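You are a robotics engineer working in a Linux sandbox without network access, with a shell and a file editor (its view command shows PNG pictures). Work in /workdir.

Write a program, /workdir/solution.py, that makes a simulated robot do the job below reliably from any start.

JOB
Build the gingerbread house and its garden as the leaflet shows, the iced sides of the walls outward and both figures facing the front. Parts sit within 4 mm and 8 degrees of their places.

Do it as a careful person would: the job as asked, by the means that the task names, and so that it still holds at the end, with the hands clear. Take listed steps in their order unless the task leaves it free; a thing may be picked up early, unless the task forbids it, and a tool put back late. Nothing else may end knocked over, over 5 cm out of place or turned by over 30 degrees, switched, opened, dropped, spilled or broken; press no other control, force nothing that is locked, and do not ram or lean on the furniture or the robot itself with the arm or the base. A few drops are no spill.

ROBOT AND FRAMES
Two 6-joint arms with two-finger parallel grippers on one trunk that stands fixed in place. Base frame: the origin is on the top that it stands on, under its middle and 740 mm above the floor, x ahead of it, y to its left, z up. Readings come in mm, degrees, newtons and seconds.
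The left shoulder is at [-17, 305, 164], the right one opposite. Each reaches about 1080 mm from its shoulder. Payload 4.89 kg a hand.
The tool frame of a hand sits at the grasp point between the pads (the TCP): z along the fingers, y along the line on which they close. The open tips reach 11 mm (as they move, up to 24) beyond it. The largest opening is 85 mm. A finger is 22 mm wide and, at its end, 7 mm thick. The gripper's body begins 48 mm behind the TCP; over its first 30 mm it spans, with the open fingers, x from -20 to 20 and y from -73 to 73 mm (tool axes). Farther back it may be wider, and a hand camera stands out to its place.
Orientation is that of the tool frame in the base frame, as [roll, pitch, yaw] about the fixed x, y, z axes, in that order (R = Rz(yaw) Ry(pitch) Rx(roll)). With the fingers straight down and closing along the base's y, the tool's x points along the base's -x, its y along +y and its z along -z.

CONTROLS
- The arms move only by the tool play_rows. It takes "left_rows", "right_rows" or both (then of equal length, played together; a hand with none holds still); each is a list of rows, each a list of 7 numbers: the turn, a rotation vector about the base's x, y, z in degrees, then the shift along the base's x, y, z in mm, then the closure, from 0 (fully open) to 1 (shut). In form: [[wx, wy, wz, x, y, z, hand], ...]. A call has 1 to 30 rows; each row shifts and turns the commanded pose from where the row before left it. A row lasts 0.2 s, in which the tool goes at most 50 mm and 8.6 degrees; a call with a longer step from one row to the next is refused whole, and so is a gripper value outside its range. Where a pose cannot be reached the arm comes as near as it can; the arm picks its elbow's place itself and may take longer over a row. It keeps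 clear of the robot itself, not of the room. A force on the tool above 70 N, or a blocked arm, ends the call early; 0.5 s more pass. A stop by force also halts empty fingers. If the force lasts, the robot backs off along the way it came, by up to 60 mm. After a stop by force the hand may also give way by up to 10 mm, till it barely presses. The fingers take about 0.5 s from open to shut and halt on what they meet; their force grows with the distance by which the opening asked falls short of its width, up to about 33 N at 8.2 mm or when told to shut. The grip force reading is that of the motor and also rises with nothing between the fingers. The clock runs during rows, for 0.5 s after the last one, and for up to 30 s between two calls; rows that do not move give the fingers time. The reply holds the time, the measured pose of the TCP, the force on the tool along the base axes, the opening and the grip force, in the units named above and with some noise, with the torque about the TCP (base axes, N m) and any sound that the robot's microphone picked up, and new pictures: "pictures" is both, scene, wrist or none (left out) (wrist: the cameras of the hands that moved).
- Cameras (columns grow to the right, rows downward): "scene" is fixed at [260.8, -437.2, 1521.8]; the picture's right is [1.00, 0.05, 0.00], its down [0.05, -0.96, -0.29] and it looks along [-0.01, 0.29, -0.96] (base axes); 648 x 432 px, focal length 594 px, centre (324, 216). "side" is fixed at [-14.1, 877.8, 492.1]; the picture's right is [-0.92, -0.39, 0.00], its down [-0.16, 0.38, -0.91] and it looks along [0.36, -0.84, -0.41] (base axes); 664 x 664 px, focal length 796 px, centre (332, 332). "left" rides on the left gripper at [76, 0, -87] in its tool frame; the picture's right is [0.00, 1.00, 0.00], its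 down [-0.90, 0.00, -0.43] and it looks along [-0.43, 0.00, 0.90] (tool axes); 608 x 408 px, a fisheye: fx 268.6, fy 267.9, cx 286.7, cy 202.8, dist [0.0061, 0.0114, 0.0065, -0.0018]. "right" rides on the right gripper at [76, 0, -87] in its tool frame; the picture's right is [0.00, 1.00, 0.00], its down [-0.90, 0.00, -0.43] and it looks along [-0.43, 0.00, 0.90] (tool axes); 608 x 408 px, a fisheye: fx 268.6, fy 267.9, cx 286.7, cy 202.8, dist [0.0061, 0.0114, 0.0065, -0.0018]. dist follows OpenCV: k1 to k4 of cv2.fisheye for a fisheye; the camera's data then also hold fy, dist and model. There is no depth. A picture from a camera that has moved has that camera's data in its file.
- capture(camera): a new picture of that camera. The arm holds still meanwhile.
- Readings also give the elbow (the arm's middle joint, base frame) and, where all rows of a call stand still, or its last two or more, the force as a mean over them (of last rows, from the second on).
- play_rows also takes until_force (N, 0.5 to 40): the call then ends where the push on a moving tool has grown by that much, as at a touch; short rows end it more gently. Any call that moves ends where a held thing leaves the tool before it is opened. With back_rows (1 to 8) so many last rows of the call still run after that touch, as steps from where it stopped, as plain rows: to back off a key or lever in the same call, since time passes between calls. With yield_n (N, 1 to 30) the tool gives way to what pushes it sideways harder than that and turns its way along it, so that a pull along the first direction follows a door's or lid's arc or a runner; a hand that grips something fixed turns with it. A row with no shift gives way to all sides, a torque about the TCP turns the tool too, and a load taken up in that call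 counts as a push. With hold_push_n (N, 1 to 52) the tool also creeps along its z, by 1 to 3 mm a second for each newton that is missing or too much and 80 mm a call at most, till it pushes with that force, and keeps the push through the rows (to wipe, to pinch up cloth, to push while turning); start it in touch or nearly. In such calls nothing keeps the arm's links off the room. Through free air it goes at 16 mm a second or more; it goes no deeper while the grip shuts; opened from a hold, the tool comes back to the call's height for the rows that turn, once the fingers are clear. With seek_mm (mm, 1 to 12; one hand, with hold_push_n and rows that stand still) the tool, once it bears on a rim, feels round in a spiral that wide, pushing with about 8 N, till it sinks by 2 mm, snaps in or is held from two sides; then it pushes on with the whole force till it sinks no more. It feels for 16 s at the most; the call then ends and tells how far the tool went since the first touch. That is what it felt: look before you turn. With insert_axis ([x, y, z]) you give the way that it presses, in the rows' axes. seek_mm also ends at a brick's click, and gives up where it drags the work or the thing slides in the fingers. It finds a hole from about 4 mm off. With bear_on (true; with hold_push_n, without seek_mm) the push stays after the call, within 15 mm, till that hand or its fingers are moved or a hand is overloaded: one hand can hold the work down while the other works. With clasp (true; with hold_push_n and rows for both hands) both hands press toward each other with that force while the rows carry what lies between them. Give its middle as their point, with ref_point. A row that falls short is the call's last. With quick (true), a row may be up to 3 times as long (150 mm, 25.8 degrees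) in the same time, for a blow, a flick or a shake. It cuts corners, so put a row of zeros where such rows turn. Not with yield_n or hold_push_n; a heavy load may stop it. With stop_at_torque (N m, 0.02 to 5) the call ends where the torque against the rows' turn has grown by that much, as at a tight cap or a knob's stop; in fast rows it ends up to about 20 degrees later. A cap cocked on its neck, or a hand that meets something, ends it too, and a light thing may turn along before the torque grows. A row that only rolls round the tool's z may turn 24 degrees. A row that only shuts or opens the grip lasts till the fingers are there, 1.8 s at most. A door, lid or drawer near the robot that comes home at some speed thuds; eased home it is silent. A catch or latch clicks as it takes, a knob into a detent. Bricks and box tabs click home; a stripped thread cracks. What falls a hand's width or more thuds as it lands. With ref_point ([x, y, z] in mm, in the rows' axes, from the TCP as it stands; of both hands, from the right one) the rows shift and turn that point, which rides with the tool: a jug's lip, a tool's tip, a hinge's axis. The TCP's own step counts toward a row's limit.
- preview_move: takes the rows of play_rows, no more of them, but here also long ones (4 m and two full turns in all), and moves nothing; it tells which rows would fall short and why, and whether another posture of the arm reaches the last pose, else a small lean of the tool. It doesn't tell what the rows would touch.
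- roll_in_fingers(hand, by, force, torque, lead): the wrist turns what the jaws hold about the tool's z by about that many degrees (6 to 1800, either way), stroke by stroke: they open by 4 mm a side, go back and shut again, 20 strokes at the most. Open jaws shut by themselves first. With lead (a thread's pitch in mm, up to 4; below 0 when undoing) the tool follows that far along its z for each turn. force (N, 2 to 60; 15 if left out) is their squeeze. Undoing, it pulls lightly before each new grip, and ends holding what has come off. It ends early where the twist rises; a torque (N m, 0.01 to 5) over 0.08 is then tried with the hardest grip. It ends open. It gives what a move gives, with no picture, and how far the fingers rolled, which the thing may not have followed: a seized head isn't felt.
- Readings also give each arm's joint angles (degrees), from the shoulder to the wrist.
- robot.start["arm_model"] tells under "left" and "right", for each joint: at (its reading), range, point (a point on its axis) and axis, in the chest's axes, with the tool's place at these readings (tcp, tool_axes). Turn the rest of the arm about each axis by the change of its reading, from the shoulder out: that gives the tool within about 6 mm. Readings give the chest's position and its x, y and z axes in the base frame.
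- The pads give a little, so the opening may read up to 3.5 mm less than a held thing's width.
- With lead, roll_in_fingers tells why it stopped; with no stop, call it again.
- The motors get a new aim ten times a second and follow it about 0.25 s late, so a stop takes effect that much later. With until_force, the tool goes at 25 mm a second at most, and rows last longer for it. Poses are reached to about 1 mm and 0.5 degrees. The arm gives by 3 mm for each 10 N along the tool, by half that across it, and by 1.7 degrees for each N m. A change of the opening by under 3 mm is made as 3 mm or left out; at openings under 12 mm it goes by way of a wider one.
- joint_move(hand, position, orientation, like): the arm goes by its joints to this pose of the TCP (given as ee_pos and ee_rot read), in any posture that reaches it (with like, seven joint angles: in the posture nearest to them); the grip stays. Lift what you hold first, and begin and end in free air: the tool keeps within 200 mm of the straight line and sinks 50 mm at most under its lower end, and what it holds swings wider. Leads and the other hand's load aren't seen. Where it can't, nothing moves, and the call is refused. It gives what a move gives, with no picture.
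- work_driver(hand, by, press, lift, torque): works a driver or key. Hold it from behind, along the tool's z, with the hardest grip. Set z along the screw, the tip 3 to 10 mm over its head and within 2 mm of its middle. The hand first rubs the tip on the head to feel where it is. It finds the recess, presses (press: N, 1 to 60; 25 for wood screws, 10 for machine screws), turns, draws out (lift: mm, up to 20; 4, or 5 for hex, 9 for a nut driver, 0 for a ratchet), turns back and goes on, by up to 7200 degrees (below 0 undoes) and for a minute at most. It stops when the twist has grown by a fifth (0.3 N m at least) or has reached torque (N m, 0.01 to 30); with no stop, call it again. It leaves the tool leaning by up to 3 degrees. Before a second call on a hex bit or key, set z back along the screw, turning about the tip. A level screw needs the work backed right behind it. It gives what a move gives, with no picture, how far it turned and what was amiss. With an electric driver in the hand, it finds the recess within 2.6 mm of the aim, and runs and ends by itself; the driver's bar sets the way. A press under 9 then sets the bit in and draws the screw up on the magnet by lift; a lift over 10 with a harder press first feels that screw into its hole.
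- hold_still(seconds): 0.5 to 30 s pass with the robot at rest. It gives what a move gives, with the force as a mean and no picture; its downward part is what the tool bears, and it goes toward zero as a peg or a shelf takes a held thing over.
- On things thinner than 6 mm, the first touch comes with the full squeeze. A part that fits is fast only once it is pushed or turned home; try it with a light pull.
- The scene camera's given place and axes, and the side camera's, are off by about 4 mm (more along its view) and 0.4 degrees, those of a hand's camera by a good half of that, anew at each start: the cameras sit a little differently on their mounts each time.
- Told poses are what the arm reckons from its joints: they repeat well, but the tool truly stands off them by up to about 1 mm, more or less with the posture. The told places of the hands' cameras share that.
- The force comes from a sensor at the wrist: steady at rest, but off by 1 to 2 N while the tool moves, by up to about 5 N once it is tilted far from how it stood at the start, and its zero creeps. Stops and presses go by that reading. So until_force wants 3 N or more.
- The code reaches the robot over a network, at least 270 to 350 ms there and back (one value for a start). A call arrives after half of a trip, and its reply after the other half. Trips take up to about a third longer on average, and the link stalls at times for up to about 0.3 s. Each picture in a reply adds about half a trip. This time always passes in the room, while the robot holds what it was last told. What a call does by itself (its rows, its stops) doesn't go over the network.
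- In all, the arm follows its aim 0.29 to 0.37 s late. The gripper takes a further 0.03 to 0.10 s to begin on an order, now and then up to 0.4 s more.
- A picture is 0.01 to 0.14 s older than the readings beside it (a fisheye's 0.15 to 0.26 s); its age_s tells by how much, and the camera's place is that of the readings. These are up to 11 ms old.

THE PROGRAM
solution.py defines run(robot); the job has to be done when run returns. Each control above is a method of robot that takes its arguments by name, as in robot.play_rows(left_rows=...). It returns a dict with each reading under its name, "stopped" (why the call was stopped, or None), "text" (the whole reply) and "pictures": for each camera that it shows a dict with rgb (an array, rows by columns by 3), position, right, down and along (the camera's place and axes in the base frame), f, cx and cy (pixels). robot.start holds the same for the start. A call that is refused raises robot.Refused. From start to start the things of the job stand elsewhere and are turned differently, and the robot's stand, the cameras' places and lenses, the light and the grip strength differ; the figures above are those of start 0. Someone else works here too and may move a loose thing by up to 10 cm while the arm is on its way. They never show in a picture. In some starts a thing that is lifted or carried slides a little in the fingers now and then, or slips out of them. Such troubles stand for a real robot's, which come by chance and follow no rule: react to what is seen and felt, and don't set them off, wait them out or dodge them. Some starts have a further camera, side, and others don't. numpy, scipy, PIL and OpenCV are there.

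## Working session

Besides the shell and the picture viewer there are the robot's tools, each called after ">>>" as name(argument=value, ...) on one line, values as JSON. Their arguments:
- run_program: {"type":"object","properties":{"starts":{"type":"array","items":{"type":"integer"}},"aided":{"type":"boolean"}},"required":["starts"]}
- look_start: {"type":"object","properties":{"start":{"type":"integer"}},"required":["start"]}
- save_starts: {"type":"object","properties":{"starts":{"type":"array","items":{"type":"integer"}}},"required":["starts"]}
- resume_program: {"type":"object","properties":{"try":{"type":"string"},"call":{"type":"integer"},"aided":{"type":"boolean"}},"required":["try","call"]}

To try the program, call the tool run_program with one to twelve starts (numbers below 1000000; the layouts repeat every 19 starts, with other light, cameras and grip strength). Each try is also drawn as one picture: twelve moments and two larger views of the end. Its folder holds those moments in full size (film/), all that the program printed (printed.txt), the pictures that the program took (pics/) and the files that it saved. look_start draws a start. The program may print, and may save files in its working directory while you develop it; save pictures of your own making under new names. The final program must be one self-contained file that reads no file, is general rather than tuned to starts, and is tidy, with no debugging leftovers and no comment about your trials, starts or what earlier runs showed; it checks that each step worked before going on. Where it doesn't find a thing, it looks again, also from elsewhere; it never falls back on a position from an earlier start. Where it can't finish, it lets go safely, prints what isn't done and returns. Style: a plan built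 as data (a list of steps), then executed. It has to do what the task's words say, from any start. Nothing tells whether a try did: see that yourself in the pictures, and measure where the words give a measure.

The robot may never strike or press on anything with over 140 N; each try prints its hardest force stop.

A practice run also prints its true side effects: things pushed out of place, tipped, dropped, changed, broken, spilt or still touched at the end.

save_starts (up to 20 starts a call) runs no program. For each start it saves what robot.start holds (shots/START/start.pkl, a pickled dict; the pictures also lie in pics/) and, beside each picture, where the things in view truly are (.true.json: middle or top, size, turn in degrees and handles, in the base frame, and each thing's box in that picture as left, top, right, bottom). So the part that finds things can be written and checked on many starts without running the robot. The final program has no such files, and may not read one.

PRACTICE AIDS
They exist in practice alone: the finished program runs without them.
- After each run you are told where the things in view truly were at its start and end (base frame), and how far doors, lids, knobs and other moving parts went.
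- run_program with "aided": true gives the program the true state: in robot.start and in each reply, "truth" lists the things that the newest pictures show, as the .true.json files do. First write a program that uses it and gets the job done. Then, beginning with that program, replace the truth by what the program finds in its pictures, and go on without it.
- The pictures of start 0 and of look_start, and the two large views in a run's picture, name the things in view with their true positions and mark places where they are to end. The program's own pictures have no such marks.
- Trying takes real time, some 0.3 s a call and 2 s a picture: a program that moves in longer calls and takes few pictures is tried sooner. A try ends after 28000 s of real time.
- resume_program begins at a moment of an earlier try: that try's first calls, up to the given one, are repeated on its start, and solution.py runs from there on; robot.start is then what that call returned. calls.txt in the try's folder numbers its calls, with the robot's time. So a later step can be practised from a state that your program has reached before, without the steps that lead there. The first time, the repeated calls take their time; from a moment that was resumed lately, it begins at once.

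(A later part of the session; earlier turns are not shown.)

```bash
cd /workdir; cat src/50_arm.py src/40_robot.py
```

```text
# ----------------------------------------------------------------------------
# An arm: its readings, its moves and its camera
# ----------------------------------------------------------------------------

TRAVEL_ROOM = 12.0
SELF_ROOM = 15.0
LOAD_ROOM = 6.0
JOINT_SPREAD = np.array([28.0, 20.0, 22.0, 28.0, 24.0, 40.0])


class Setback(Exception):
    """Something did not go as planned, so that the step has to be begun anew."""


def turns_between(tools):
    return Rotation.from_matrix(tools[1:, :3, :3] @ np.swapaxes(tools[:-1, :3, :3], 1, 2)).as_rotvec(degrees=True)


def efforts(tools, step, turn):
    """How many rows each stretch between successive poses needs."""
    return np.maximum(norm(np.diff(tools[:, :3, 3], axis=0)) / step, norm(turns_between(tools)) / turn)


def straight(start, end, fractions):
    turn = Rotation.from_matrix(end[:3, :3] @ start[:3, :3].T).as_rotvec()
    tools = np.tile(start, (len(fractions), 1, 1))
    tools[:, :3, :3] = Rotation.from_rotvec(np.outer(fractions, turn)).as_matrix() @ start[:3, :3]
    tools[:, :3, 3] += np.outer(fractions, end[:3, 3] - start[:3, 3])
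    return tools


def eased(effort):
    """The fractions of a move after each row, with a soft start and a soft end."""
    speeds = np.r_[0.25, 0.6, np.ones(max(math.ceil(effort - 1.7), 0)), 0.6, 0.25, 0.08, 0]
    return np.cumsum(speeds) / speeds.sum()


def facing(target, ray, distance, roll, above=12):
    """The tool pose whose camera sees the target along this ray, some degrees above the middle of its picture."""
    level = unit(np.cross(ray, [-0.01, 0.0, 1.0]))
    T = np.eye(4)
    T[:3] = np.c_[level, np.cross(ray, level), ray, target - distance * ray]
    return T @ pose(yaw=roll) @ pose(roll=-above) @ inv(CAMERA_MOUNT)


def explore(start, end, free, random):
    """Grows a tree of free stretches from either end till the two meet. Returns the corners of a way, or None."""
    def nearest(tree, joints):
        return min(tree, key=lambda way: norm((way[-1] - joints) / JOINT_SPREAD))

    trees = [[start]], [[end]]
    for turn in range(400):
        aim = random.normal(start + random.uniform() * (end - start) - [0, 15, 5, 20, 0, 0], JOINT_SPREAD)
        way = nearest(trees[turn % 2], aim)
        stride = min(random.uniform(0.3, 1.5) / norm((aim - way[-1]) / JOINT_SPREAD), 1)
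        corner = np.clip(way[-1] + stride * (aim - way[-1]), JOINT_LOW + JOINT_RESERVE, JOINT_HIGH - JOINT_RESERVE)
        if free(way[-1], corner):
            trees[turn % 2].append(way + [corner])
            other = nearest(trees[1 - turn % 2], corner)
            if free(corner, other[-1]):
                rest = (way + [corner] + other[::-1])[::-1 if turn % 2 else 1]
                corners = []
                while len(rest) > 1:
                    corners.append(rest[0])
                    rest = rest[next((k for k in range(len(rest) - 1, 1, -1) if free(rest[0], rest[k])), 1):]
                return corners + rest
    return None


class Arm:
    def __init__(self, robot, name, obstacles):
        self.robot, self.name, self.obstacles = robot, name, obstacles
        self.side = 1 if name == "left" else -1
        self.fixtures = np.concatenate([MAST, rod(SHOULDER * [1, -self.side, 0], SHOULDER * [1, -self.side, 1], 85, 5)])
        self.mount = Body("mount", local=CAMERA_MOUNT)
        self.random = np.random.default_rng(0)
        self.other = self.load = self.grip = None
        self.seat = Body("seat")  # the frame between the pads that the load rides in
        self.told, self.hand = np.eye(4), Body("hand", local=np.eye(4))
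        self.read(robot.start)
        self.closure = closure_for(self.opening)

    @property
    def tool(self):
        """The tool's pose: the one that is told, with what the last pictures corrected."""
        return self.hand.local

    @property
    def hold(self):
        """The tool's pose in the frame of its load."""
        return inv(self.seat.local @ self.load.local)

    def assume(self, tool):
        """Gives the hand a new frame, so that earlier pictures keep theirs."""
        self.hand = self.seat.parent = Body("hand", local=tool)

    def read(self, reply):
        told = pose(*reply[f"{self.name}_ee_pos"], *reply[f"{self.name}_ee_rot"])
        self.assume(self.tool @ inv(self.told) @ told)
        self.told = told
        self.joints = np.delete(reply[f"{self.name}_joint angles"], 2)
        self.opening, self.force = reply[f"{self.name}_grip_width"], reply[f"{self.name}_grasp_force"]

    def balls(self):
        links = link_balls(skeleton(self.side, self.joints)[0])
        return np.concatenate([links[0], carried(self.tool[None], hand_balls(self.opening))[0]])

    def bulk(self, joints, opening=None):
        """A cover of the arm, the hand and its load that no other part of the robot should enter."""
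        points, tools = skeleton(self.side, joints)
        hand = hand_bulk(opening or self.opening)
        if self.load:
            hand = np.concatenate([hand, np.insert(apply(inv(self.hold), self.load.shape.outline), 3, 13, axis=1)])
        return np.concatenate([link_balls(points)[:, LINK_OF_BALL > 0] + [0, 0, 0, SELF_ROOM], carried(tools, hand)], axis=1)

    def room_to_other(self, joints, other_joints):
        """For each of a stack of joint angles, the least room to the other arm in any of these postures."""
        return room_between(self.bulk(joints), self.other.bulk(other_joints).reshape(1, -1, 4))

    def room(self, joints, opening=None, ignore=(), alone=False):
        """The room that the arm keeps from everything, for a stack of joint angles.

        With `alone`, neither its load nor the other arm counts."""
        joints = np.reshape(joints, (-1, 6))
        room, valid = np.full(len(joints), -np.inf), ~np.isnan(joints).any(1)
        if not valid.any():
            return room
        points, tools = skeleton(self.side, joints[valid])
        opening = opening or self.opening
        links, bulk, hand = link_balls(points), self.bulk(joints[valid], opening), hand_balls(opening)
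        others = self.fixtures
        if not alone:
            others = np.concatenate([others, self.other.bulk(self.other.joints)[0]])
            if self.load:
                hand = np.concatenate([hand, carried(inv(self.hold)[None], self.load.shape.balls + [0, 0, 0, LOAD_ROOM])[0]])
        balls = np.concatenate([links[:, LINK_OF_BALL > 1], carried(tools, hand)], axis=1)
        bodies = [body for body in self.obstacles if body is not self.load and body not in ignore]
        hands = bulk[:, np.count_nonzero(LINK_OF_BALL):]
        wrist = np.concatenate([links[:, LINK_OF_BALL > 6], hands], axis=1)
        room[valid] = np.min([room_among(balls, bodies), room_between(bulk, others[None]),
                              room_between(wrist, links[:, LINK_OF_BALL < 3]) - SELF_ROOM,
                              room_between(hands, links[:, LINK_OF_BALL == 4]) - SELF_ROOM], axis=0)
        return room

    def play(self, tools, **options):
        """Takes the tool through these poses, one a row. Returns why it was stopped, if it was."""
        tools = np.concatenate([self.tool[None], tools])
        rows = np.c_[turns_between(tools), np.diff(tools[:, :3, 3], axis=0), np.full(len(tools) - 1, self.closure)]
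        for first in range(0, len(rows), 30):
            reply = self.robot.play_rows(**{f"{self.name}_rows": rows[first:first + 30].tolist()}, **options)
            self.read(reply)
            if self.load and self.force < 0.6:
                self.read(self.robot.hold_still(seconds=0.5))
            if self.load and self.force < 0.6:
                part = self.unload()
                self.obstacles.remove(part)
                raise Setback(f"the {part.name} has slipped out of the fingers")
            if reply["stopped"]:
                return reply["stopped"]
        return None

    def arrive(self, tools, leeway=3.5, **options):
        """The same, where it has to get to the last pose unless it is to stop at a touch. Returns whether it did stop."""
        stopped = self.play(tools, **options)
        distance, angle = gap(self.tool, tools[-1])
        if not (stopped and options) and (stopped or max(distance, 1.7 * angle) > leeway):
            raise Setback(f"the {self.name} arm did not arrive ({stopped or 'it fell short'})")
        return stopped is not None

    def move(self, goal, step=30.0):
        self.arrive(straight(self.tool, goal, eased(efforts(np.array([self.tool, goal]), step, 5.0)[0])))

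    def feel(self, goals, force=4.0):
        """Goes slowly through the goals and stops at a touch. Returns whether there was one."""
        corners = np.array([self.tool, *goals])
        counts = np.ceil(efforts(corners, 4.0, 2.5) + 1)
        tools = [straight(a, b, 1 - (1 - np.arange(1, count + 1) / count) ** 1.2) for a, b, count in zip(corners, goals, counts)]
        return self.arrive(np.concatenate(tools), until_force=force)

    def open_to(self, opening):
        self.closure = closure_for(opening)
        self.play(np.array([self.tool] * 3))

    def take(self, part, grip, hold):
        """Shuts the fingers on the part, a little farther each time till they hold it."""
        for attempt, squeeze in enumerate(grip.squeezes):
            self.open_to(grip.width - squeeze)
            enough = 1.9 if grip.ball else max(3 - 0.35 * attempt, 1.9)
            if self.force > enough and abs(self.opening - grip.width) < 3.5 + grip.width / 25:
                self.load, self.grip = part, grip
                self.seat.local = pose(z=finger_reach(grip.width) - grip.depth)
                part.put(self.tool @ inv(hold), self.seat)
                part.shape = part.kind.shape.squashed(hold[:3, 1], min(0.03, 0.6 / grip.width))
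                return
            self.open_to(grip.opening)
        raise Setback(f"the fingers did not get hold of the {part.name}")

    def slides(self, seat):
        """Poses that the load's seat may have slid to from this one, and how unlikely each is."""
        down = unit(self.tool[2, :3] @ seat[:3, :3] * [-1, 0, -1])
        widest = 4 * self.grip.slide[4]
        turns = np.linspace(-widest, widest, int(widest / 9) * 2 + 1)
        return [(seat @ pose(*depth * down, pitch=turn), 0.1 * (depth + abs(turn))) for depth in (0, 7, 14) for turn in turns]

    def unload(self):
        part, self.load = self.load, None
        part.put(part.world)
        part.shape = part.kind.shape
        return part

    def stretch(self, a, b):
        """Joint angles in small steps from a to b."""
        return np.linspace(a, b, int(efforts(skeleton(self.side, np.linspace(a, b, 9))[1], 9, 3).sum()) + 2)

    def route(self, end):
        """A free way to these joint angles, as a stack of joint angles, or None."""
        start_room, end_room = self.room([self.joints, end])
        if end_room < 0:
            return None

        def free(a, b):
            joints = self.stretch(a, b)
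            needed = np.minimum(start_room + 0.3 * np.abs(joints - self.joints).max(1),
                                end_room + 0.3 * np.abs(joints - end).max(1)).clip(None, TRAVEL_ROOM + 2) - 2
            return all((self.room(joints[first::4]) > needed[first::4]).all() for first in (2, 0, 1, 3))

        goal = skeleton(self.side, end)[1][0]
        for up, down in ((0, 0), (50, 50), (110, 0), (0, 110), (110, 110), (200, 200)):
            middle = joints_at(self.side, [raised(self.told, up), raised(goal, down)], JOINT_RESERVE / 2)
            corners = [self.joints, *middle[~np.isnan(middle[:, 0])], end]
            if all(free(a, b) for a, b in zip(corners, corners[1:])):
                break
        else:
            corners = explore(self.joints, end, free, self.random)
        return corners and np.concatenate([self.stretch(a, b) for a, b in zip(corners, corners[1:])])

    def follow(self, joints):
        """Goes along a way, the slower the less room it has."""
        room = np.convolve(np.pad(self.room(joints), 3, "edge"), np.ones(7) / 7, "valid")
        pace = np.interp(room[1:], [10, 28], [0.35, 1])
        effort = np.r_[0, np.cumsum(efforts(skeleton(self.side, joints)[1], 42, 7.5) / pace + 1e-6)]
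        rows = np.stack([np.interp(eased(effort[-1]) * effort[-1], effort, q) for q in joints.T], axis=1)
        self.assume(self.told)
        self.arrive(skeleton(self.side, rows)[1], leeway=10)

    def parks_clear_of(self, other_joints):
        """The parking postures that leave the other arm room for these postures, the nearest first."""
        room = self.room_to_other(PARKS, other_joints)
        order = np.argsort(norm((PARKS - self.joints) / JOINT_SPREAD) - np.minimum(room, 40))
        return PARKS[order[room[order] > 0]]

    def park(self, other_joints=None):
        for park in self.parks_clear_of(self.other.joints if other_joints is None else other_joints):
            if (way := self.route(park)) is not None:
                return self.follow(way)
        raise Setback(f"the {self.name} arm cannot make way")

    def claim(self, tools):
        """Sends the other arm off if it is in the way of these poses."""
        joints = joints_at(self.side, tools)
        joints = joints[~np.isnan(joints[:, 0])]
        if len(joints) and self.room_to_other(joints, self.other.joints).min() < TRAVEL_ROOM:
            self.other.park(joints)

    def travel(self, goal):
        """Goes to the goal through free air. The other arm makes way if it has to."""
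        end = joints_at(self.side, goal)[0]
        self.claim(goal)
        way = self.route(end)
        for park in () if np.isnan(end[0]) else self.other.parks_clear_of(end):
            if way is None and (aside := self.other.route(park)) is not None:
                self.other.follow(aside)
                way = self.route(end)
        if way is None:
            raise Setback(f"there is no free way for the {self.name} arm")
        self.follow(way)

    def look(self):
        picture = self.robot.capture(camera=self.name)["pictures"][self.name]
        return View(picture, self.hand, self.mount, np.concatenate([self.balls(), self.other.balls(), MAST]))


# ----------------------------------------------------------------------------
# The robot: kinematics, and rows of (x, y, z, radius) balls that stand for its parts
# ----------------------------------------------------------------------------

SHOULDER = np.array([60.0, 420.0, 164.0])
UPPER_ARM, FOREARM, WRIST_OFFSET, WRIST_LINK, HAND_LENGTH = 425.0, 392.0, 134.0, 100.0, 242.0
JOINT_LOW = np.array([-166.0, -91.0, 14.0, -61.0, 16.0, -168.0])
JOINT_HIGH = np.array([166.0, 106.0, 158.4, 268.0, 164.0, 168.0])
JOINT_RESERVE = np.array([6.0, 6.0, 2.0, 6.0, 6.0, 6.0])  # kept in planning, for corrections on the way
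CAMERA_MOUNT = pose(76, 0, -87.4, -25.5, 0, 90)
PARKS = np.array([(-58.0, -26, 102, 76, 90, -58), (0, -40, 95, 55, 90, 0), (70, -25, 75, 50, 90, 0)])
WIDE_OPEN, AJAR = 85.0, 23.0


def about(axis, degrees):
    """A stack of rotation matrices about one axis."""
    c, s = np.cos(np.radians(degrees)), np.sin(np.radians(degrees))
    R = np.tile(np.eye(3), (len(c), 1, 1))
    i, j = (axis + 1) % 3, (axis + 2) % 3
    R[:, i, i], R[:, i, j], R[:, j, i], R[:, j, j] = c, -s, s, c
    return R


def joints_at(side, tools, reserve=0.0):
    """Joint angles for a stack of tool poses; not a number where a pose is out of reach."""
    mirror = np.diag([1.0, side, 1.0, 1.0])
    tools = mirror @ np.reshape(tools, (-1, 4, 4)) @ mirror
    wrist = tools[:, :3, 3] - HAND_LENGTH * tools[:, :3, 2] - SHOULDER
    with np.errstate(invalid="ignore"):
        swing = np.degrees(np.arctan2(wrist[:, 1], wrist[:, 0]) + np.arcsin(WRIST_OFFSET / norm(wrist[:, :2])))
        swing = (swing + 180) % 360 - 180
        back = about(2, -swing)
        R, wrist = back @ tools[:, :3, :3], np.einsum("kij,kj->ki", back, wrist)
        lean, bend = np.degrees(np.arctan2(-R[:, 0, 2], -R[:, 2, 2])), np.degrees(np.arccos(-R[:, 1, 2]))
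        wrist = wrist - WRIST_LINK * about(1, lean)[:, :, 0]
        elbow = np.arccos((wrist[:, 0] ** 2 + wrist[:, 2] ** 2 - UPPER_ARM ** 2 - FOREARM ** 2) / (2 * UPPER_ARM * FOREARM))
        lift = np.arctan2(wrist[:, 0], wrist[:, 2]) - np.arctan2(FOREARM * np.sin(elbow), UPPER_ARM + FOREARM * np.cos(elbow))
        rest = about(0, 90 - bend) @ about(1, -lean) @ R @ FINGERS_DOWN[:3, :3]
        lift, elbow, roll = np.degrees([lift, elbow, np.arctan2(rest[:, 1, 0], rest[:, 0, 0])])
        joints = np.stack([-swing, lift, elbow, lift + elbow - lean, bend, roll], axis=1)
        joints[~((joints > JOINT_LOW + reserve) & (joints < JOINT_HIGH - reserve)).all(1)] = np.nan
    return joints


def skeleton(side, joints):
    """The corner points of the arm, from its foot to its hand, and the tool's pose, for a stack of joint angles."""
    swing, lift, elbow, wrist, bend, roll = np.reshape(joints, (-1, 6)).T
    plane = about(2, -swing)
    across = plane[:, :, 1]
    leaned = plane @ about(1, lift + elbow - wrist)
    R = leaned @ about(0, bend - 90) @ about(2, roll) @ FINGERS_DOWN[:3, :3]
    links = [0 * across + SHOULDER * [1, 1, 0], 0 * across + SHOULDER * UP, -138 * across,
             UPPER_ARM * (plane @ about(1, lift))[:, :, 2], 131 * across,
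             FOREARM * (plane @ about(1, lift + elbow))[:, :, 2], (7 - WRIST_OFFSET) * across,
             WRIST_LINK * leaned[:, :, 0], 115 * R[:, :, 2]]
    points = np.cumsum(np.stack(links, axis=1), axis=1)
    tools = np.tile(np.eye(4), (len(R), 1, 1))
    tools[:, :3, :3], tools[:, :3, 3] = R, points[:, -2] + HAND_LENGTH * R[:, :, 2]
    mirror = np.diag([1.0, side, 1.0, 1.0])
    return points * [1, side, 1], mirror @ tools @ mirror


def rod(a, b, radius, count):
    return np.c_[np.linspace(a, b, count), np.full(count, radius)]


def carried(poses, balls):
    """The balls, riding with each of a stack of poses."""
    centres = balls[:, :3] @ np.swapaxes(poses[:, :3, :3], 1, 2) + poses[:, None, :3, 3]
    return np.concatenate([centres, np.broadcast_to(balls[:, 3:], (*centres.shape[:2], 1))], axis=2)


LINK_RADII = np.array([72.0, 72.0, 56.0, 68.0, 50.0, 52.0, 52.0, 46.0])
LINK_COUNTS = np.array([4, 4, 12, 4, 12, 4, 4, 5])
LINK_OF_BALL = np.repeat(np.arange(8), LINK_COUNTS)
ALONG_LINK = np.concatenate([np.linspace(0, 1, count) for count in LINK_COUNTS])[:, None]
MAST = np.concatenate([rod((-70, 0, 60), (45, 0, 60), 45, 5), rod((-30, 0, 90), (-180, 0, 800), 26, 28),
                       rod((-130, -40, 850), (-130, 40, 850), 75, 3)])


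def link_balls(points):
    centres = points[:, LINK_OF_BALL] * (1 - ALONG_LINK) + points[:, LINK_OF_BALL + 1] * ALONG_LINK
    return np.concatenate([centres, np.broadcast_to(LINK_RADII[LINK_OF_BALL, None], (*centres.shape[:2], 1))], axis=2)


def closure_for(opening):
    return float(np.interp(opening, [0, 8.9, 25.1, 42.4, 85.2], [1, 0.9, 0.7, 0.5, 0]))


@functools.lru_cache(maxsize=32)
def hand_balls(opening):
    """The gripper and its camera in the tool frame."""
    half, tip = opening / 2, finger_reach(opening)
    finger = [rod((x, half + 3.5, tip - 3.5), (x, half + 3.5, tip - 34), 3.6, 7) for x in (-7.7, -2.6, 2.6, 7.7)]
    knee = np.interp(opening, [9, 25, 85], [56.5, 59.5, 66]), np.interp(opening, [9, 25, 85], [-65, -70, -88])
    for x in (-1, 1):
        finger += [rod((9.7 * x, half + 1.4, tip - 1.4), (9.7 * x, half + 5.6, tip - 1.4), 1.5, 2),
                   rod((3.5 * x, half + 7, tip - 12), (4 * x, half + 7, tip - 38), 6.5, 6),
                   rod((6 * x, half + 15, tip - 48), (6 * x, half + 24, tip - 51), 6.8, 3),
                   rod((6 * x, half + 26, tip - 55), (9 * x, *knee), 7.5, 8),
                   rod((12 * x, half + 8, tip - 47), (12 * x, 14, -58), 8.0, 5)]
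    finger = np.concatenate(finger)
    return np.concatenate([finger, finger * [1, -1, 1, 1], rod((0, -48, -74), (0, 48, -74), 15, 2),
                           rod((0, -22, -72), (0, 22, -72), 24, 4), rod((0, 0, -108), (0, 0, -130), 42, 2),
                           rod((-38, 0, -94), (-38, 0, -112), 22, 2), rod((40, 0, -120), (68, 0, -112), 14, 3),
                           rod((78, -4, -99), (78, 4, -99), 22, 2)])


def hand_bulk(opening):
    """A coarse and generous cover of the same."""
    return np.concatenate([rod((0, -opening / 2, -4), (0, opening / 2, -4), 27, 3), rod((0, -40, -62), (0, 40, -62), 38, 3),
                           rod((-15, 0, -105), (62, 0, -105), 42, 3)])


def room_among(balls, bodies, table=True, enough=30.0):
    """For each of a stack of sets of balls, the room that it keeps from the table and the bodies."""
    room = np.minimum((balls[..., 2] - balls[..., 3]).min(1), enough) if table else np.full(len(balls), enough)
    owner, balls = np.repeat(np.arange(len(balls)), balls.shape[1]), balls.reshape(-1, 4)

    def outside(points, box):
        return norm(np.maximum(np.maximum(box.low - points, points - box.high), 0))

    low = balls[:, 2] - balls[:, 3]
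    for body in bodies:
        T = body.world
        index = np.flatnonzero(low < apply(T, body.shape.middle)[2] + body.shape.radius + enough)
        points = apply(inv(T), balls[index, :3])
        near = outside(points, body.shape) - balls[index, 3] < enough
        points, index = points[near], index[near]
        for solid in body.shape.solids if len(index) else ():
            if solid.hard:
                distance = outside(points, solid)
                near = np.flatnonzero(distance - balls[index, 3] < room[owner[index]])
                beyond = (points[near] @ solid.planes[:, :3].T + solid.planes[:, 3]).max(1)
                np.minimum.at(room, owner[index[near]], np.maximum(distance[near], beyond) - balls[index[near], 3])
    return room


def room_between(these, those):
    """The same for two stacks of sets of balls."""
    offsets = these[:, :, None, :3] - those[:, None, :, :3]
    return (norm(offsets) - these[:, :, None, 3] - those[:, None, :, 3]).min((1, 2))
```

```bash
cd /workdir; cat src/60_scene.py src/70_work.py | head -c 29000
```

```text
# ----------------------------------------------------------------------------
# The scene: what stands where, and how it is found
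# ----------------------------------------------------------------------------

HAND_SLOP = (0.35, 0.35, 0.35, 0.08, 0.08, 0.08)
MOUNT_PLAY = (3, 3, 3, 0.2, 0.2, 0.2)
LEVEL_PLAY = (10, 10, 0, 0, 0, 5)
NUDGE = (1.5, 1.5, 0.1, 0.03, 0.03, 0.6)
SURVEY_HEIGHT = 480.0
SURVEY_SPOTS = [(280, 430, 0), (280, -230, 0), (380, 0, 180), (380, 190, 180)]


def ray_from(azimuth, elevation):
    return -pose(pitch=-elevation, yaw=azimuth)[:3, 0]


SIGHT_RAYS = np.array([ray_from(a, e) for e in (22, 33, 45, 58, 72) for a in range(0, 360, 15)])
VANTAGES = np.array(list(itertools.product(range(len(SIGHT_RAYS)), (190, 225, 270, 320), range(0, 360, 45), (14, 24))))
VANTAGE_TOOLS = np.array([facing(np.zeros(3), SIGHT_RAYS[index], *rest) for index, *rest in VANTAGES])


def part_of(kind, local=None, parent=None):
    return Body(kind.name, kind.shape, local, parent, kind)


def resting_poses(kind):
    return [raised(rest, level) for rest in kind.rests for level in (0, TRAY_TOP, RAIL_TOP - 4)]


def loose_play(kind):
    """How far a part may be off a resting pose where it has fallen. A round part has no spin to speak of."""
    return np.sign(kind.play) * (5, 5, 5, 8, 8, 8)


class Scene:
    def __init__(self, robot):
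        self.bodies = []
        self.arms = left, right = Arm(robot, "left", self.bodies), Arm(robot, "right", self.bodies)
        left.other, right.other = right, left
        self.random = np.random.default_rng(0)
        self.board = Body("board", board_shape())
        self.leaflet = Body("leaflet", leaflet_shape())
        self.trays = {side: Body("tray", tray_shape(side)) for side in (-1, 1)}
        self.parts, self.unsure = [], set()
        for side, tray in self.trays.items():
            racked = {"gable": GABLE, "wall": WALL, "forked": FORKED, "pointed": POINTED, "fence": FENCE,
                      "figure": SNOWMAN if side > 0 else MAN}
            self.parts += [part_of(racked[name], pose(side * x, y, TRAY_TOP), tray) for name, (x, y, _) in RACKS.items()]
        self.parts += map(part_of, (ROOF, ROOF, STICK, ORANGE_LOLLIPOP, PURPLE_LOLLIPOP))

    def measure(self, views, play, also=(), reaches=(7, 4, 2.5, 1.5)):
        """Fits the frames in `play`, and the hands with them; the bodies in `also` are matched, too."""
        hands = {frame: HAND_SLOP for frame in [*(view.hand for view in views), *(arm.hand for arm in self.arms)]}
        return fit(views, self.bodies, [body for body in [*play, *also] if body.shape], {**hands, **play}, reaches)

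    def ground_near(self, part):
        return {body: NUDGE for body in (self.board, *self.trays.values()) if norm(body.world[:2, 3] - part.world[:2, 3]) < 220}

    def overview(self, spread):
        """Pictures of the whole table from above, taken by the hands that are empty."""
        views = []
        for x, y, roll in SURVEY_SPOTS:
            target = self.random.normal([x, y, 0], [spread, spread, 0])
            goal = facing(target, unit(self.random.normal(-UP, spread / 300)), SURVEY_HEIGHT - spread, roll)
            for arm in sorted(self.arms, key=lambda arm: arm.side * (100 - y)):
                displace = spread > 0 or not arm.other.load
                if not arm.load and arm.room(joints_at(arm.side, goal, JOINT_RESERVE), WIDE_OPEN, alone=displace)[0] > 0:
                    arm.travel(goal)
                    arm.open_to(WIDE_OPEN)
                    views.append(arm.look())
                    arm.open_to(AJAR)
                    break
        return views

    def seek(self, views, body):
        """Searches the pictures for the body: first where such a thing is likeliest, then everywhere."""
        area, facing_robot = WORK_AREA.copy(), (-132, -47)
        if body.kind:
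            return search(views, self.bodies, body, resting_poses(body.kind), loose_play(body.kind))
        if body is self.leaflet:
            area[0, 0] = 300
        elif body is not self.board:
            area[int(body is self.trays[1]), 1] = self.board.world[1, 3]
        likeliest = [] if body is self.board else [(facing_robot, area)]
        return any(search(views, self.bodies, body, [pose()], LEVEL_PLAY, *where)
                   for where in [*likeliest, ((0, 360), WORK_AREA)])

    def is_gone(self, views, part):
        """Whether the part is plainly missing from its place in these pictures, and in closer ones too."""
        local = part.local
        match = fit(views, self.bodies, [part], {part: np.multiply(part.kind.play, 0.5)})[part]
        part.local = local
        if not match.absent:
            return False
        if close := self.close_views(part):
            match = self.measure(close, {**self.ground_near(part), part: part.kind.play})[part]
            part.local = local
        return match.absent

    def survey(self, views):
        """Brings all that isn't in a hand up to date from these pictures. Returns what is not found."""
        lost = []
        for body in (self.board, *self.trays.values(), self.leaflet):
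            if body in self.bodies and not fit(views, self.bodies, [body], {body: np.multiply(NUDGE, 3)})[body].missing:
                continue
            newcomers = [] if body in self.bodies else family_of(body, self.parts)
            self.bodies += newcomers
            if not self.seek(views, body):
                lost.append(body)
                self.bodies[:] = [other for other in self.bodies if other not in newcomers]
                if body is self.board:
                    break
            elif body is self.board:
                mounts = {arm.mount: MOUNT_PLAY for arm in self.arms if arm.mount.local is CAMERA_MOUNT}
                fit(views, self.bodies, [body], {body: np.multiply(NUDGE, 2), **mounts})
        held = [arm.load for arm in self.arms]
        for part in sorted(self.parts, key=lambda part: part in self.bodies) if not lost else ():
            if part in self.bodies:
                if part in held or not self.is_gone(views, part):
                    continue
                self.bodies.remove(part)
            if self.seek(views, part):
                self.bodies.append(part)
                self.unsure.add(part)
            else:
                lost.append(part)
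        return lost

    def take_stock(self):
        """Looks the table over, from new places as long as something is not found. Returns the last pictures."""
        unknown = Body("unknown", Shape([block((260, 800), (-700, 700), (0, 275), ROOM)]), pose())
        for spread in (0, 30, 50):
            self.bodies += [] if self.leaflet in self.bodies else [unknown]
            try:
                views = self.overview(spread)
            finally:
                self.bodies[:] = [body for body in self.bodies if body is not unknown]
            lost = self.survey(views) if views else [self.board]
            if not lost:
                break
        for body in lost:
            if not body.kind:
                raise Setback(f"the {body.name} is not to be found")
        return views

    def calibrate(self, views):
        """Finds how the cameras sit on the hands, from close pictures of the board."""
        corners = apply(self.board.world, list(itertools.product((-110, 0, 110), (-80, 0, 80), [RAIL_TOP + 2])))
        for arm in self.arms:
            arm.other.park(joints_at(arm.side, facing(corners.mean(0), -UP, 250, 0)))
            close = []
            for _ in range(3):
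                close += self.watch(arm, corners, close)
            views = views + close
        for _ in range(2):
            things = {body: np.multiply(NUDGE, 2) for body in (self.board, *self.trays.values())}
            hands = {view.hand: HAND_SLOP for view in views}
            fit(views, self.bodies, things, {**things, **hands, **{arm.mount: MOUNT_PLAY for arm in self.arms}})

    def sight(self, points, views, blockers, subject):
        """How much each of the sight rays tells of the points, besides what the given pictures show."""
        middle = points.mean(0)
        toward = unit(middle - 230 * SIGHT_RAYS[:, None] - points).reshape(-1, 3)
        origins = np.tile(points, (len(SIGHT_RAYS), 1)) + 5 * toward
        along = toward @ blockers[:, :3].T - (toward * origins).sum(1)[:, None]
        beside = (blockers[:, :3] ** 2).sum(1) - 2 * origins @ blockers[:, :3].T + (origins ** 2).sum(1)[:, None] - along ** 2
        clear = ~((along > 0) & (along < 200) & (beside < blockers[:, 3] ** 2)).any(1)
        for body in self.bodies:
            if body is not subject:
                clear &= body.shape.cast(apply(inv(body.world), origins), toward @ body.world[:3, :3])[0] > 230
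        taken = [unit(middle - view.camera[:3, 3]) for view in views]
        worth = []
        for ray, seen in zip(SIGHT_RAYS, clear.reshape(len(SIGHT_RAYS), -1)):
            offsets = np.cross(points - middle, ray) * seen[:, None]
            spread = np.linalg.svd(offsets, compute_uv=False) @ [1, 2, 0] * math.sqrt(seen.mean())
            worth.append(spread * min([0.8, *(norm(np.cross(ray, other)) for other in taken)]))
        return np.array(worth) / (max(worth) + 1e-9)

    def watch(self, arm, points, views=(), busy=()):
        """Looks at the points from a new side, clear of the poses that the other hand will be `busy` in.

        Returns a list with the picture, or an empty one if there is no place to look from."""
        tools = VANTAGE_TOOLS.copy()
        tools[:, :3, 3] += points.mean(0)
        joints = joints_at(arm.side, tools, JOINT_RESERVE)
        index, distance, _, _ = VANTAGES.T
        score = self.sight(points, views, arm.other.balls(), arm.other.load)[index] * (185 / distance) ** 0.7
        score *= (1 - np.abs(joints - arm.joints).max(1) / 1200) * np.interp(joints[:, 0], [50, 90], [1, 0.5])
        order = np.argsort(-score)[:np.count_nonzero(score > 0)]
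        others = np.vstack([arm.other.joints, *(joints_at(arm.other.side, tool) for tool in busy)])
        others = others[~np.isnan(others[:, 0])]

        def free():
            for batch in np.array_split(order, len(order) // 80 + 1):
                batch = batch[arm.room_to_other(joints[batch], others) > TRAVEL_ROOM]
                yield from batch[arm.room(joints[batch]) > TRAVEL_ROOM + 6][:2]

        for choice in itertools.islice(free(), 6):
            if (way := arm.route(joints[choice])) is not None:
                arm.follow(way)
                return [arm.look()]
        return []

    def close_views(self, part):
        """Up to two pictures of the part, from different sides."""
        views = []
        for arm in sorted(self.arms, key=lambda arm: -arm.side * part.world[1, 3]):
            for attempt in range(3):
                if len(views) < min(attempt + 1, 2) and not arm.load:
                    if attempt > len(views):
                        arm.other.park()
                    views += self.watch(arm, apply(part.world, part.shape.outline), views)
        return views

    def inspect(self, part):
        """Finds from close pictures just how a loose part lies, and which face it shows."""
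        views, world, parent = self.close_views(part), part.world, part.parent
        if not views:
            return
        middle, play = pose(*part.shape.middle), loose_play(part.kind)
        jolts = self.random.normal(0, play, (8, 6)) * np.linspace(0, 1.3, 8)[:, None]
        starts = [(world @ pose(yaw=flip) @ middle @ twisted(jolt) @ inv(middle), flip / 90) for jolt in jolts for flip in (0, 180)]
        evidence = [Evidence(view, [body for body in self.bodies if body is not part]) for view in views]
        area = world[:2, 3] + [[-50], [50]]
        starts += [(T, 4) for T in candidates(evidence, part, self.bodies, resting_poses(part.kind), (0, 360), area, 8)]
        settle(views, self.bodies, part, part, starts, play)
        part.put(part.world, parent if part.shape.alike(part.world, world, 8, 12) else None)
        if self.measure(views, {**self.ground_near(part), part: part.kind.play})[part].missing:
            self.bodies.remove(part)
            raise Setback(f"the {part.name} is not where it seemed to be")
        self.unsure.remove(part)


# ----------------------------------------------------------------------------
# The work: choosing a grasp, picking a part up and setting it down
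# ----------------------------------------------------------------------------

FAR, NEAR = 90.0, 36.0
LIFT, HOVER, RETREAT = 35.0, 22.0, 45.0
LEAST_ROOM = 0.8
STEEPEST = 76.0
TRIES = 12
TOLERANCES = (2.2, 3), (2.6, 4.5), (3, 6)  # how near a part has to get to each pose of its way, try after try
STEM_LEAD = 1.5
LEAN = 1.8  # how far aside a lollipop's ball is let go
CREEP = (0.25, 0.6, 0.25, 0.6, 0.2, 0.6)  # the share of a grip's slide that needs no strong evidence

Picks = collections.namedtuple("Picks", "arm part grip holds costs")
Pick = collections.namedtuple("Pick", "arm part grip hold cost")


def approach_stroke(tools):
    """The poses that a hand passes on its way to a grasp, as a stack of stacks."""
    return np.array([backed(tools, distance) for distance in (0, 12, NEAR, FAR)])


def lift_stroke(tools):
    return np.array([raised(tools, height) for height in (0, 15, LIFT)])


def place_stroke(way, holds):
    """The same for setting down along a way. `holds` are tool poses in the part's frame."""
    tools = [point @ holds for point in way]
    midway = straight(way[-2], way[-1], [0.5])[0] @ holds
    return np.array([*tools[::-1], midway, raised(tools[0], HOVER), *(backed(tools[-1], d) for d in (15, RETREAT))])


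def turns_of(kind):
    return kind.shape.symmetries[::len(kind.shape.symmetries) // 24 or 1]


class Planner(Scene):
    def __init__(self, robot):
        super().__init__(robot)
        self.grasps = collections.Counter()

    def holder_of(self, step):
        """The part that sits in the step's place, if one does.

        A lollipop that leans far is set anew, but only a few times, since its ball takes dents."""
        for part in self.bodies:
            if part.kind is step.kind and all(part is not arm.load for arm in self.arms):
                angle = 8 if not step.socket else 6.3 if self.grasps[part] < 4 else 12
                if part.shape.alike(part.world, self.board.world @ step.place, 4, angle):
                    return part
        return None

    def pending(self):
        return [step for step in PLAN if not self.holder_of(step)]

    def spares(self, kind):
        """The parts of a kind that are still to be built in. One that lies on the board has to go first."""
        built = [self.holder_of(step) for step in PLAN]
        parts = [part for part in self.bodies if part.kind is kind and part not in built]
        middles = [apply(inv(self.board.world) @ part.world, part.shape.middle) for part in parts]
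        return [part for part, middle in zip(parts, middles) if (np.abs(middle) < self.board.shape.high)[:2].all()] or parts

    def stroke_costs(self, arm, stroke, opening, ignore=()):
        """How much each of the strokes is disliked for its tilt and for want of room; infinite where it won't do."""
        joints = joints_at(arm.side, stroke, JOINT_RESERVE).reshape(len(stroke), -1, 6)
        room = np.where((np.abs(joints - joints[0]).max((0, 2)) < 60) & (tilt_of(stroke[0]) < STEEPEST), np.inf, -np.inf)
        beside = np.full((len(PARKS), len(room)), np.inf)
        for stage in joints:
            hopeful = np.flatnonzero(room > LEAST_ROOM)
            for batch in np.array_split(hopeful, len(hopeful) // 200 + 1) if len(hopeful) else ():
                room[batch] = np.minimum(room[batch], arm.room(stage[batch], opening, ignore, alone=True))
                beside[:, batch] = np.minimum(beside[:, batch], [arm.room_to_other(stage[batch], park) for park in PARKS])
        room = np.minimum(room, beside.max(0) - 4)
        cost = (tilt_of(stroke[0]) / 45) ** 2 + 3 / np.clip(room, LEAST_ROOM, 8)
        return np.where(room > LEAST_ROOM, cost + norm(stroke[0, :, :2, 3] - SHOULDER[:2] * [1, arm.side]) / 600, np.inf)

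    def place_costs(self, arm, step, part, grip, holds):
        """The same for the step, for each hold and each of the like ways to turn the part."""
        stroke = place_stroke(self.board.world @ step.way, (turns_of(step.kind) @ holds[:, None]).reshape(-1, 4, 4))
        return self.stroke_costs(arm, stroke, grip.opening, [part]).reshape(len(holds), -1)

    def load_costs(self, arm, step):
        return self.place_costs(arm, step, arm.load, arm.grip, arm.hold[None])[0]

    def picks_of(self, part, shuffle=0.0):
        """All the ways to pick the part up."""
        found = []
        for arm, grip in itertools.product(self.arms, part.kind.grips):
            holds, costs = grip.holds_for(part.world)
            for stroke, opening, ignore in ((approach_stroke, grip.opening, []), (lift_stroke, grip.width, [part])):
                if len(holds):
                    costs = costs + self.stroke_costs(arm, stroke(part.world @ holds), opening, ignore) / 2
                    holds, costs = holds[costs < np.inf], costs[costs < np.inf]
            if len(holds):
                found.append(Picks(arm, part, grip, holds, costs + self.random.uniform(0, shuffle, len(costs))))
        return found

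    def picks_after(self, stopover, part):
        before = part.local, part.parent
        part.local, part.parent = stopover.place, self.board
        picks = self.picks_of(part)
        part.local, part.parent = before
        return picks

    def best_pick(self, step, picks):
        """Of these picks the one that suits the step best, or None."""
        place, options = self.board.world @ step.place, []
        for arm, part, grip, holds, costs in picks:
            likely = np.argsort(costs + (tilt_of(place @ holds) / 45) ** 2)[:600 // len(turns_of(step.kind))]
            costs = costs[likely] + self.place_costs(arm, step, part, grip, holds[likely]).min(1)
            costs += norm(part.world[:3, 3] - place[:3, 3]) / 200
            options += [Pick(arm, part, grip, holds[likely[costs.argmin()]], costs.min())] if costs.min() < np.inf else []
        return min(options, key=lambda pick: pick.cost, default=None)

    def stopovers(self, part, least=0.0):
        """Steps that put the part down in a free place at least so far off: standing in a rack, or lying on the table."""
        def nearest(places, others, needed):
            places = np.array([place for place in places if norm(place[:3, 3] - part.world[:3, 3]) >= least])
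            places = places[room_among(carried(places, part.kind.shape.balls), others, table=False) > needed]
            return inv(self.board.world) @ places[np.argsort(norm(places[:, :3, 3] - part.world[:3, 3]))[:14]]

        others, steps = [other for other in self.bodies if other is not part], []
        racks = [tray.world @ pose(side * x, y, TRAY_TOP, yaw=yaw) for side, tray in self.trays.items()
                 for x, y, _ in RACKS.values() for yaw in (0, 180)]
        for stand in part.kind.stands:
            places = nearest([rack @ stand for rack in racks], [other for other in others if other.kind], 6)
            steps += [Step("rack", part.kind, place, (raised(place, 16), raised(place, -0.5))) for place in places]
        for rest in part.kind.rests[:-1] or part.kind.rests:
            spots = self.random.uniform([200, -520, 0], [600, 660, 360], (150, 3))
            places = nearest([pose(x, y, yaw=yaw) @ rest for x, y, yaw in spots], others, 28)
            steps += [Step("table", part.kind, place, (raised(place, 16), raised(place, 1))) for place in places]
        return steps

    def detour(self, step, part, picks):
        """A stopover from which the part gets to its place, straight or by way of a second one, and the pick for it."""
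        stopovers = self.stopovers(part)
        onward = functools.cache(lambda stopover: self.picks_after(stopover, part))
        last = functools.cache(lambda stopover: self.best_pick(step, onward(stopover)))
        firsts = sorted(((first, pick) for first in stopovers if (pick := self.best_pick(first, picks))), key=lambda o: o[1].cost)
        options = list(itertools.islice((option for option in firsts if last(option[0])), 6))
        if options:
            return min(options, key=lambda option: option[1].cost + last(option[0]).cost)
        return next(((first, pick) for first, pick in firsts
                     if any(last(second) and self.best_pick(second, onward(first)) for second in stopovers)), None)

    def clearing(self, part):
        """A stopover for a loose part that keeps the fingers from this one, and the pick for it."""
        built = [self.holder_of(step) for step in PLAN]
        loose = [other for other in self.bodies if other.kind and other is not part and other not in built]
        balls = carried(part.world[None], part.shape.balls)
        for room, other in sorted(((room_among(balls, [other], False, 90)[0], other) for other in loose), key=lambda o: o[0]):
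            picks = self.picks_of(other) if room < 90 else []
            for stopover in self.stopovers(other, 150) if picks else ():
                if stopover.name == "rack" and (pick := self.best_pick(stopover, picks)):
                    return stopover, pick
        return None

    def choose(self, step, shuffle):
        """The step to take, and the pick for it: this one, or else one that makes a part handier."""
        picks = {part: self.picks_of(part, shuffle) for part in self.spares(step.kind)}
        if pick := self.best_pick(step, sum(picks.values(), [])):
            return step, pick
        for part in picks:
            if option := self.detour(step, part, picks[part]) or self.clearing(part):
                return option
        raise Setback(f"there is no way to bring the {step.name} to its place")


class Builder(Planner):
    fumbles = 0  # how often the part in hand could not be set down

    def pick(self, arm, part, grip, hold):
        goal = part.world @ hold
        arm.claim(np.concatenate([approach_stroke(goal), lift_stroke(goal)]))
        arm.travel(backed(goal, FAR))
        arm.open_to(grip.opening)
        self.unsure.add(part)
        views = []
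        for _ in range(2):
            views.append(arm.look())
            before, local = part.world, part.local
            if not self.measure(views, {**self.ground_near(part), part: part.kind.play})[part].good:
                part.local = local
                raise Setback(f"the {part.name} is not where it was")
            goal = shifted(goal, (part.world - before)[:3, 3]) if grip.ball else part.world @ hold
            if arm.room(joints_at(arm.side, goal), alone=True)[0] < -1:
                raise Setback(f"there is no room to grasp the {part.name}")
            arm.move(backed(goal, NEAR))
        if arm.feel([goal]):
            raise Setback(f"the fingers met something on their way to the {part.name}")
        arm.take(part, grip, inv(part.world) @ goal)
        self.unsure.remove(part)
        self.grasps[part] += 1
        self.fumbles = 0
        arm.move(raised(arm.tool, LIFT), step=12)

    def neighbours(self, part):
        return [other for other in family_of(self.board, self.bodies)[1:]
                if other is not part and norm(other.world[:3, 3] - part.world[:3, 3]) < 130]

    def check_ground(self, part, views):
        grounds = self.ground_near(part)
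        matches = self.measure(views, grounds, self.neighbours(part), (9, 6, 4, 2.5, 1.5))
        for ground in grounds:
            if matches[ground].missing and matches[ground].expected > 300:
                raise Setback(f"the {ground.name} is not where it was")

    def check_load(self, arm, views, doubt):
        """Measures how the held part sits in the fingers and over the board; in `doubt`, it may have slid far."""
        part, seat, held = arm.load, arm.seat, arm.seat.local
        self.check_ground(part, views)
        if arm.grip.ball:
            fit(views, self.bodies, [part], {seat: (0.6, 0.4, 0.6, 0.2, 0.2, 0.2)})
            return
        match = settle(views, self.bodies, part, seat, [(held, 0)], np.multiply(arm.grip.slide, CREEP))
        if doubt or not match.good:
            crept = seat.local
            slid = settle(views, self.bodies, part, seat, arm.slides(held), arm.grip.slide)
            surprise = min(2 * sum(gap(crept, seat.local)), 0.12 * match.expected, 20)
            match, seat.local = (slid, seat.local) if slid.score > match.score + surprise else (match, crept)
        if match.missing:
            seat.local = held
            raise Setback(f"the {part.name} does not sit in the fingers as it did")

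    def check_stem(self, arm, views):
        """Measures where a held lollipop's stem points, if the pictures leave no doubt of it. Returns whether they do."""
        part, seat, held = arm.load, arm.seat, (arm.load.local, arm.seat.local)
        self.check_ground(part, views)
        for _ in range(2):
            fit(views, self.bodies, [part], {seat: arm.grip.slide}, (9, 5, 2.5, 1.5))
            world, lead = find_stem(views, part.world)
            part.put(world, seat)
        fit(views, self.bodies, [part], {seat: arm.grip.slide}, (4, 2.5, 1.5))
        if lead < STEM_LEAD:
            part.local, seat.local = held
        return lead >= STEM_LEAD

    def size_up(self, arm, step, stroke):
        """Measures the load as it hovers over its place. Returns the arms that have it in view."""
        part = arm.load
        passed = [part.world] if arm.grip.ball else self.board.world @ step.way[-2:]
        points = np.concatenate([apply(T, part.shape.outline) for T in passed])
        views = [arm.look()]
        views += self.watch(arm.other, points, views, stroke)
        if not arm.grip.ball:
            self.check_load(arm, views, True)
            return [arm, arm.other][:len(views)]
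        for _ in range(3 if step.socket else 1):
            views += self.watch(arm.other, points, views, stroke)
            if self.check_stem(arm, views) or not step.socket:
                return [arm, arm.other][:len(views)]
        raise Setback(f"it is not plain where the stem of the {part.name} points")

    def ease_off(self, arm, place):
        """Lays a lollipop's stem against the wall of its socket and frees the ball by and by, so that it doesn't topple."""
        aside = LEAN * unit(np.cross(arm.tool[:3, 1], UP)) + (place - arm.load.world)[:3, 3] * [1, 1, 0]
        arm.feel([raised(arm.tool, 2), raised(shifted(arm.tool, aside), 2), shifted(arm.tool, aside)])
        arm.unload()
        for slack in (0.7, 3.8):
            arm.open_to(arm.grip.width + slack)

    def release(self, arm, step, place, eyes):
        """Lets the load go, draws the hand back, and looks where the part has come to rest."""
        part = arm.load
        self.ease_off(arm, self.board.world @ place) if step.socket else arm.unload()
        part.local, part.parent = place, self.board
        arm.open_to(arm.grip.opening)
        arm.move(backed(arm.tool, RETREAT), step=12)
        play = {**self.ground_near(part), part: part.kind.play}
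        if self.measure([eye.look() for eye in eyes], play, self.neighbours(part))[part].missing:
            self.bodies.remove(part)
            raise Setback(f"the {part.name} did not stay in its place")
        if step.socket:
            part.local = aligned(part.local, part.local[:3, 3] - [*place[:2, 3], (BOARD_TOP + SOCKET_TOP) / 2])

    def set_down(self, arm, step):
        part, costs = arm.load, self.load_costs(arm, step)
        turn = turns_of(step.kind)[costs.argmin()]
        self.fumbles += 1

        def tool_for(point):
            return self.board.world @ point @ turn @ arm.hold

        stroke = place_stroke(self.board.world @ step.way, turn @ arm.hold)
        arm.claim(stroke)
        arm.travel(raised(tool_for(step.way[0]), HOVER))
        eyes = self.size_up(arm, step, stroke)

        for last, point in zip((raised(step.way[0], HOVER), *step.way), step.way):
            for tolerance in TOLERANCES[:1 if step.socket else None]:
                goals = [tool_for(last), tool_for(point)]
                if arm.room(joints_at(arm.side, goals), ignore=[part], alone=True).min() < -1:
                    raise Setback(f"the {part.name} has shifted too far in the fingers")
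                touched = arm.feel(goals)
                self.check_load(arm, [eye.look() for eye in eyes], touched)
                if part.shape.alike(part.world, self.board.world @ point, *tolerance):
                    break
                arm.feel([tool_for(last) @ inv(tool_for(point)) @ arm.tool] if touched else [tool_for(last)], force=8)
            else:
                raise Setback(f"the {part.name} does not go into its place")
        self.release(arm, step, step.place @ turn, eyes)

    def let_go(self, arm):
        """Lowers the l
```

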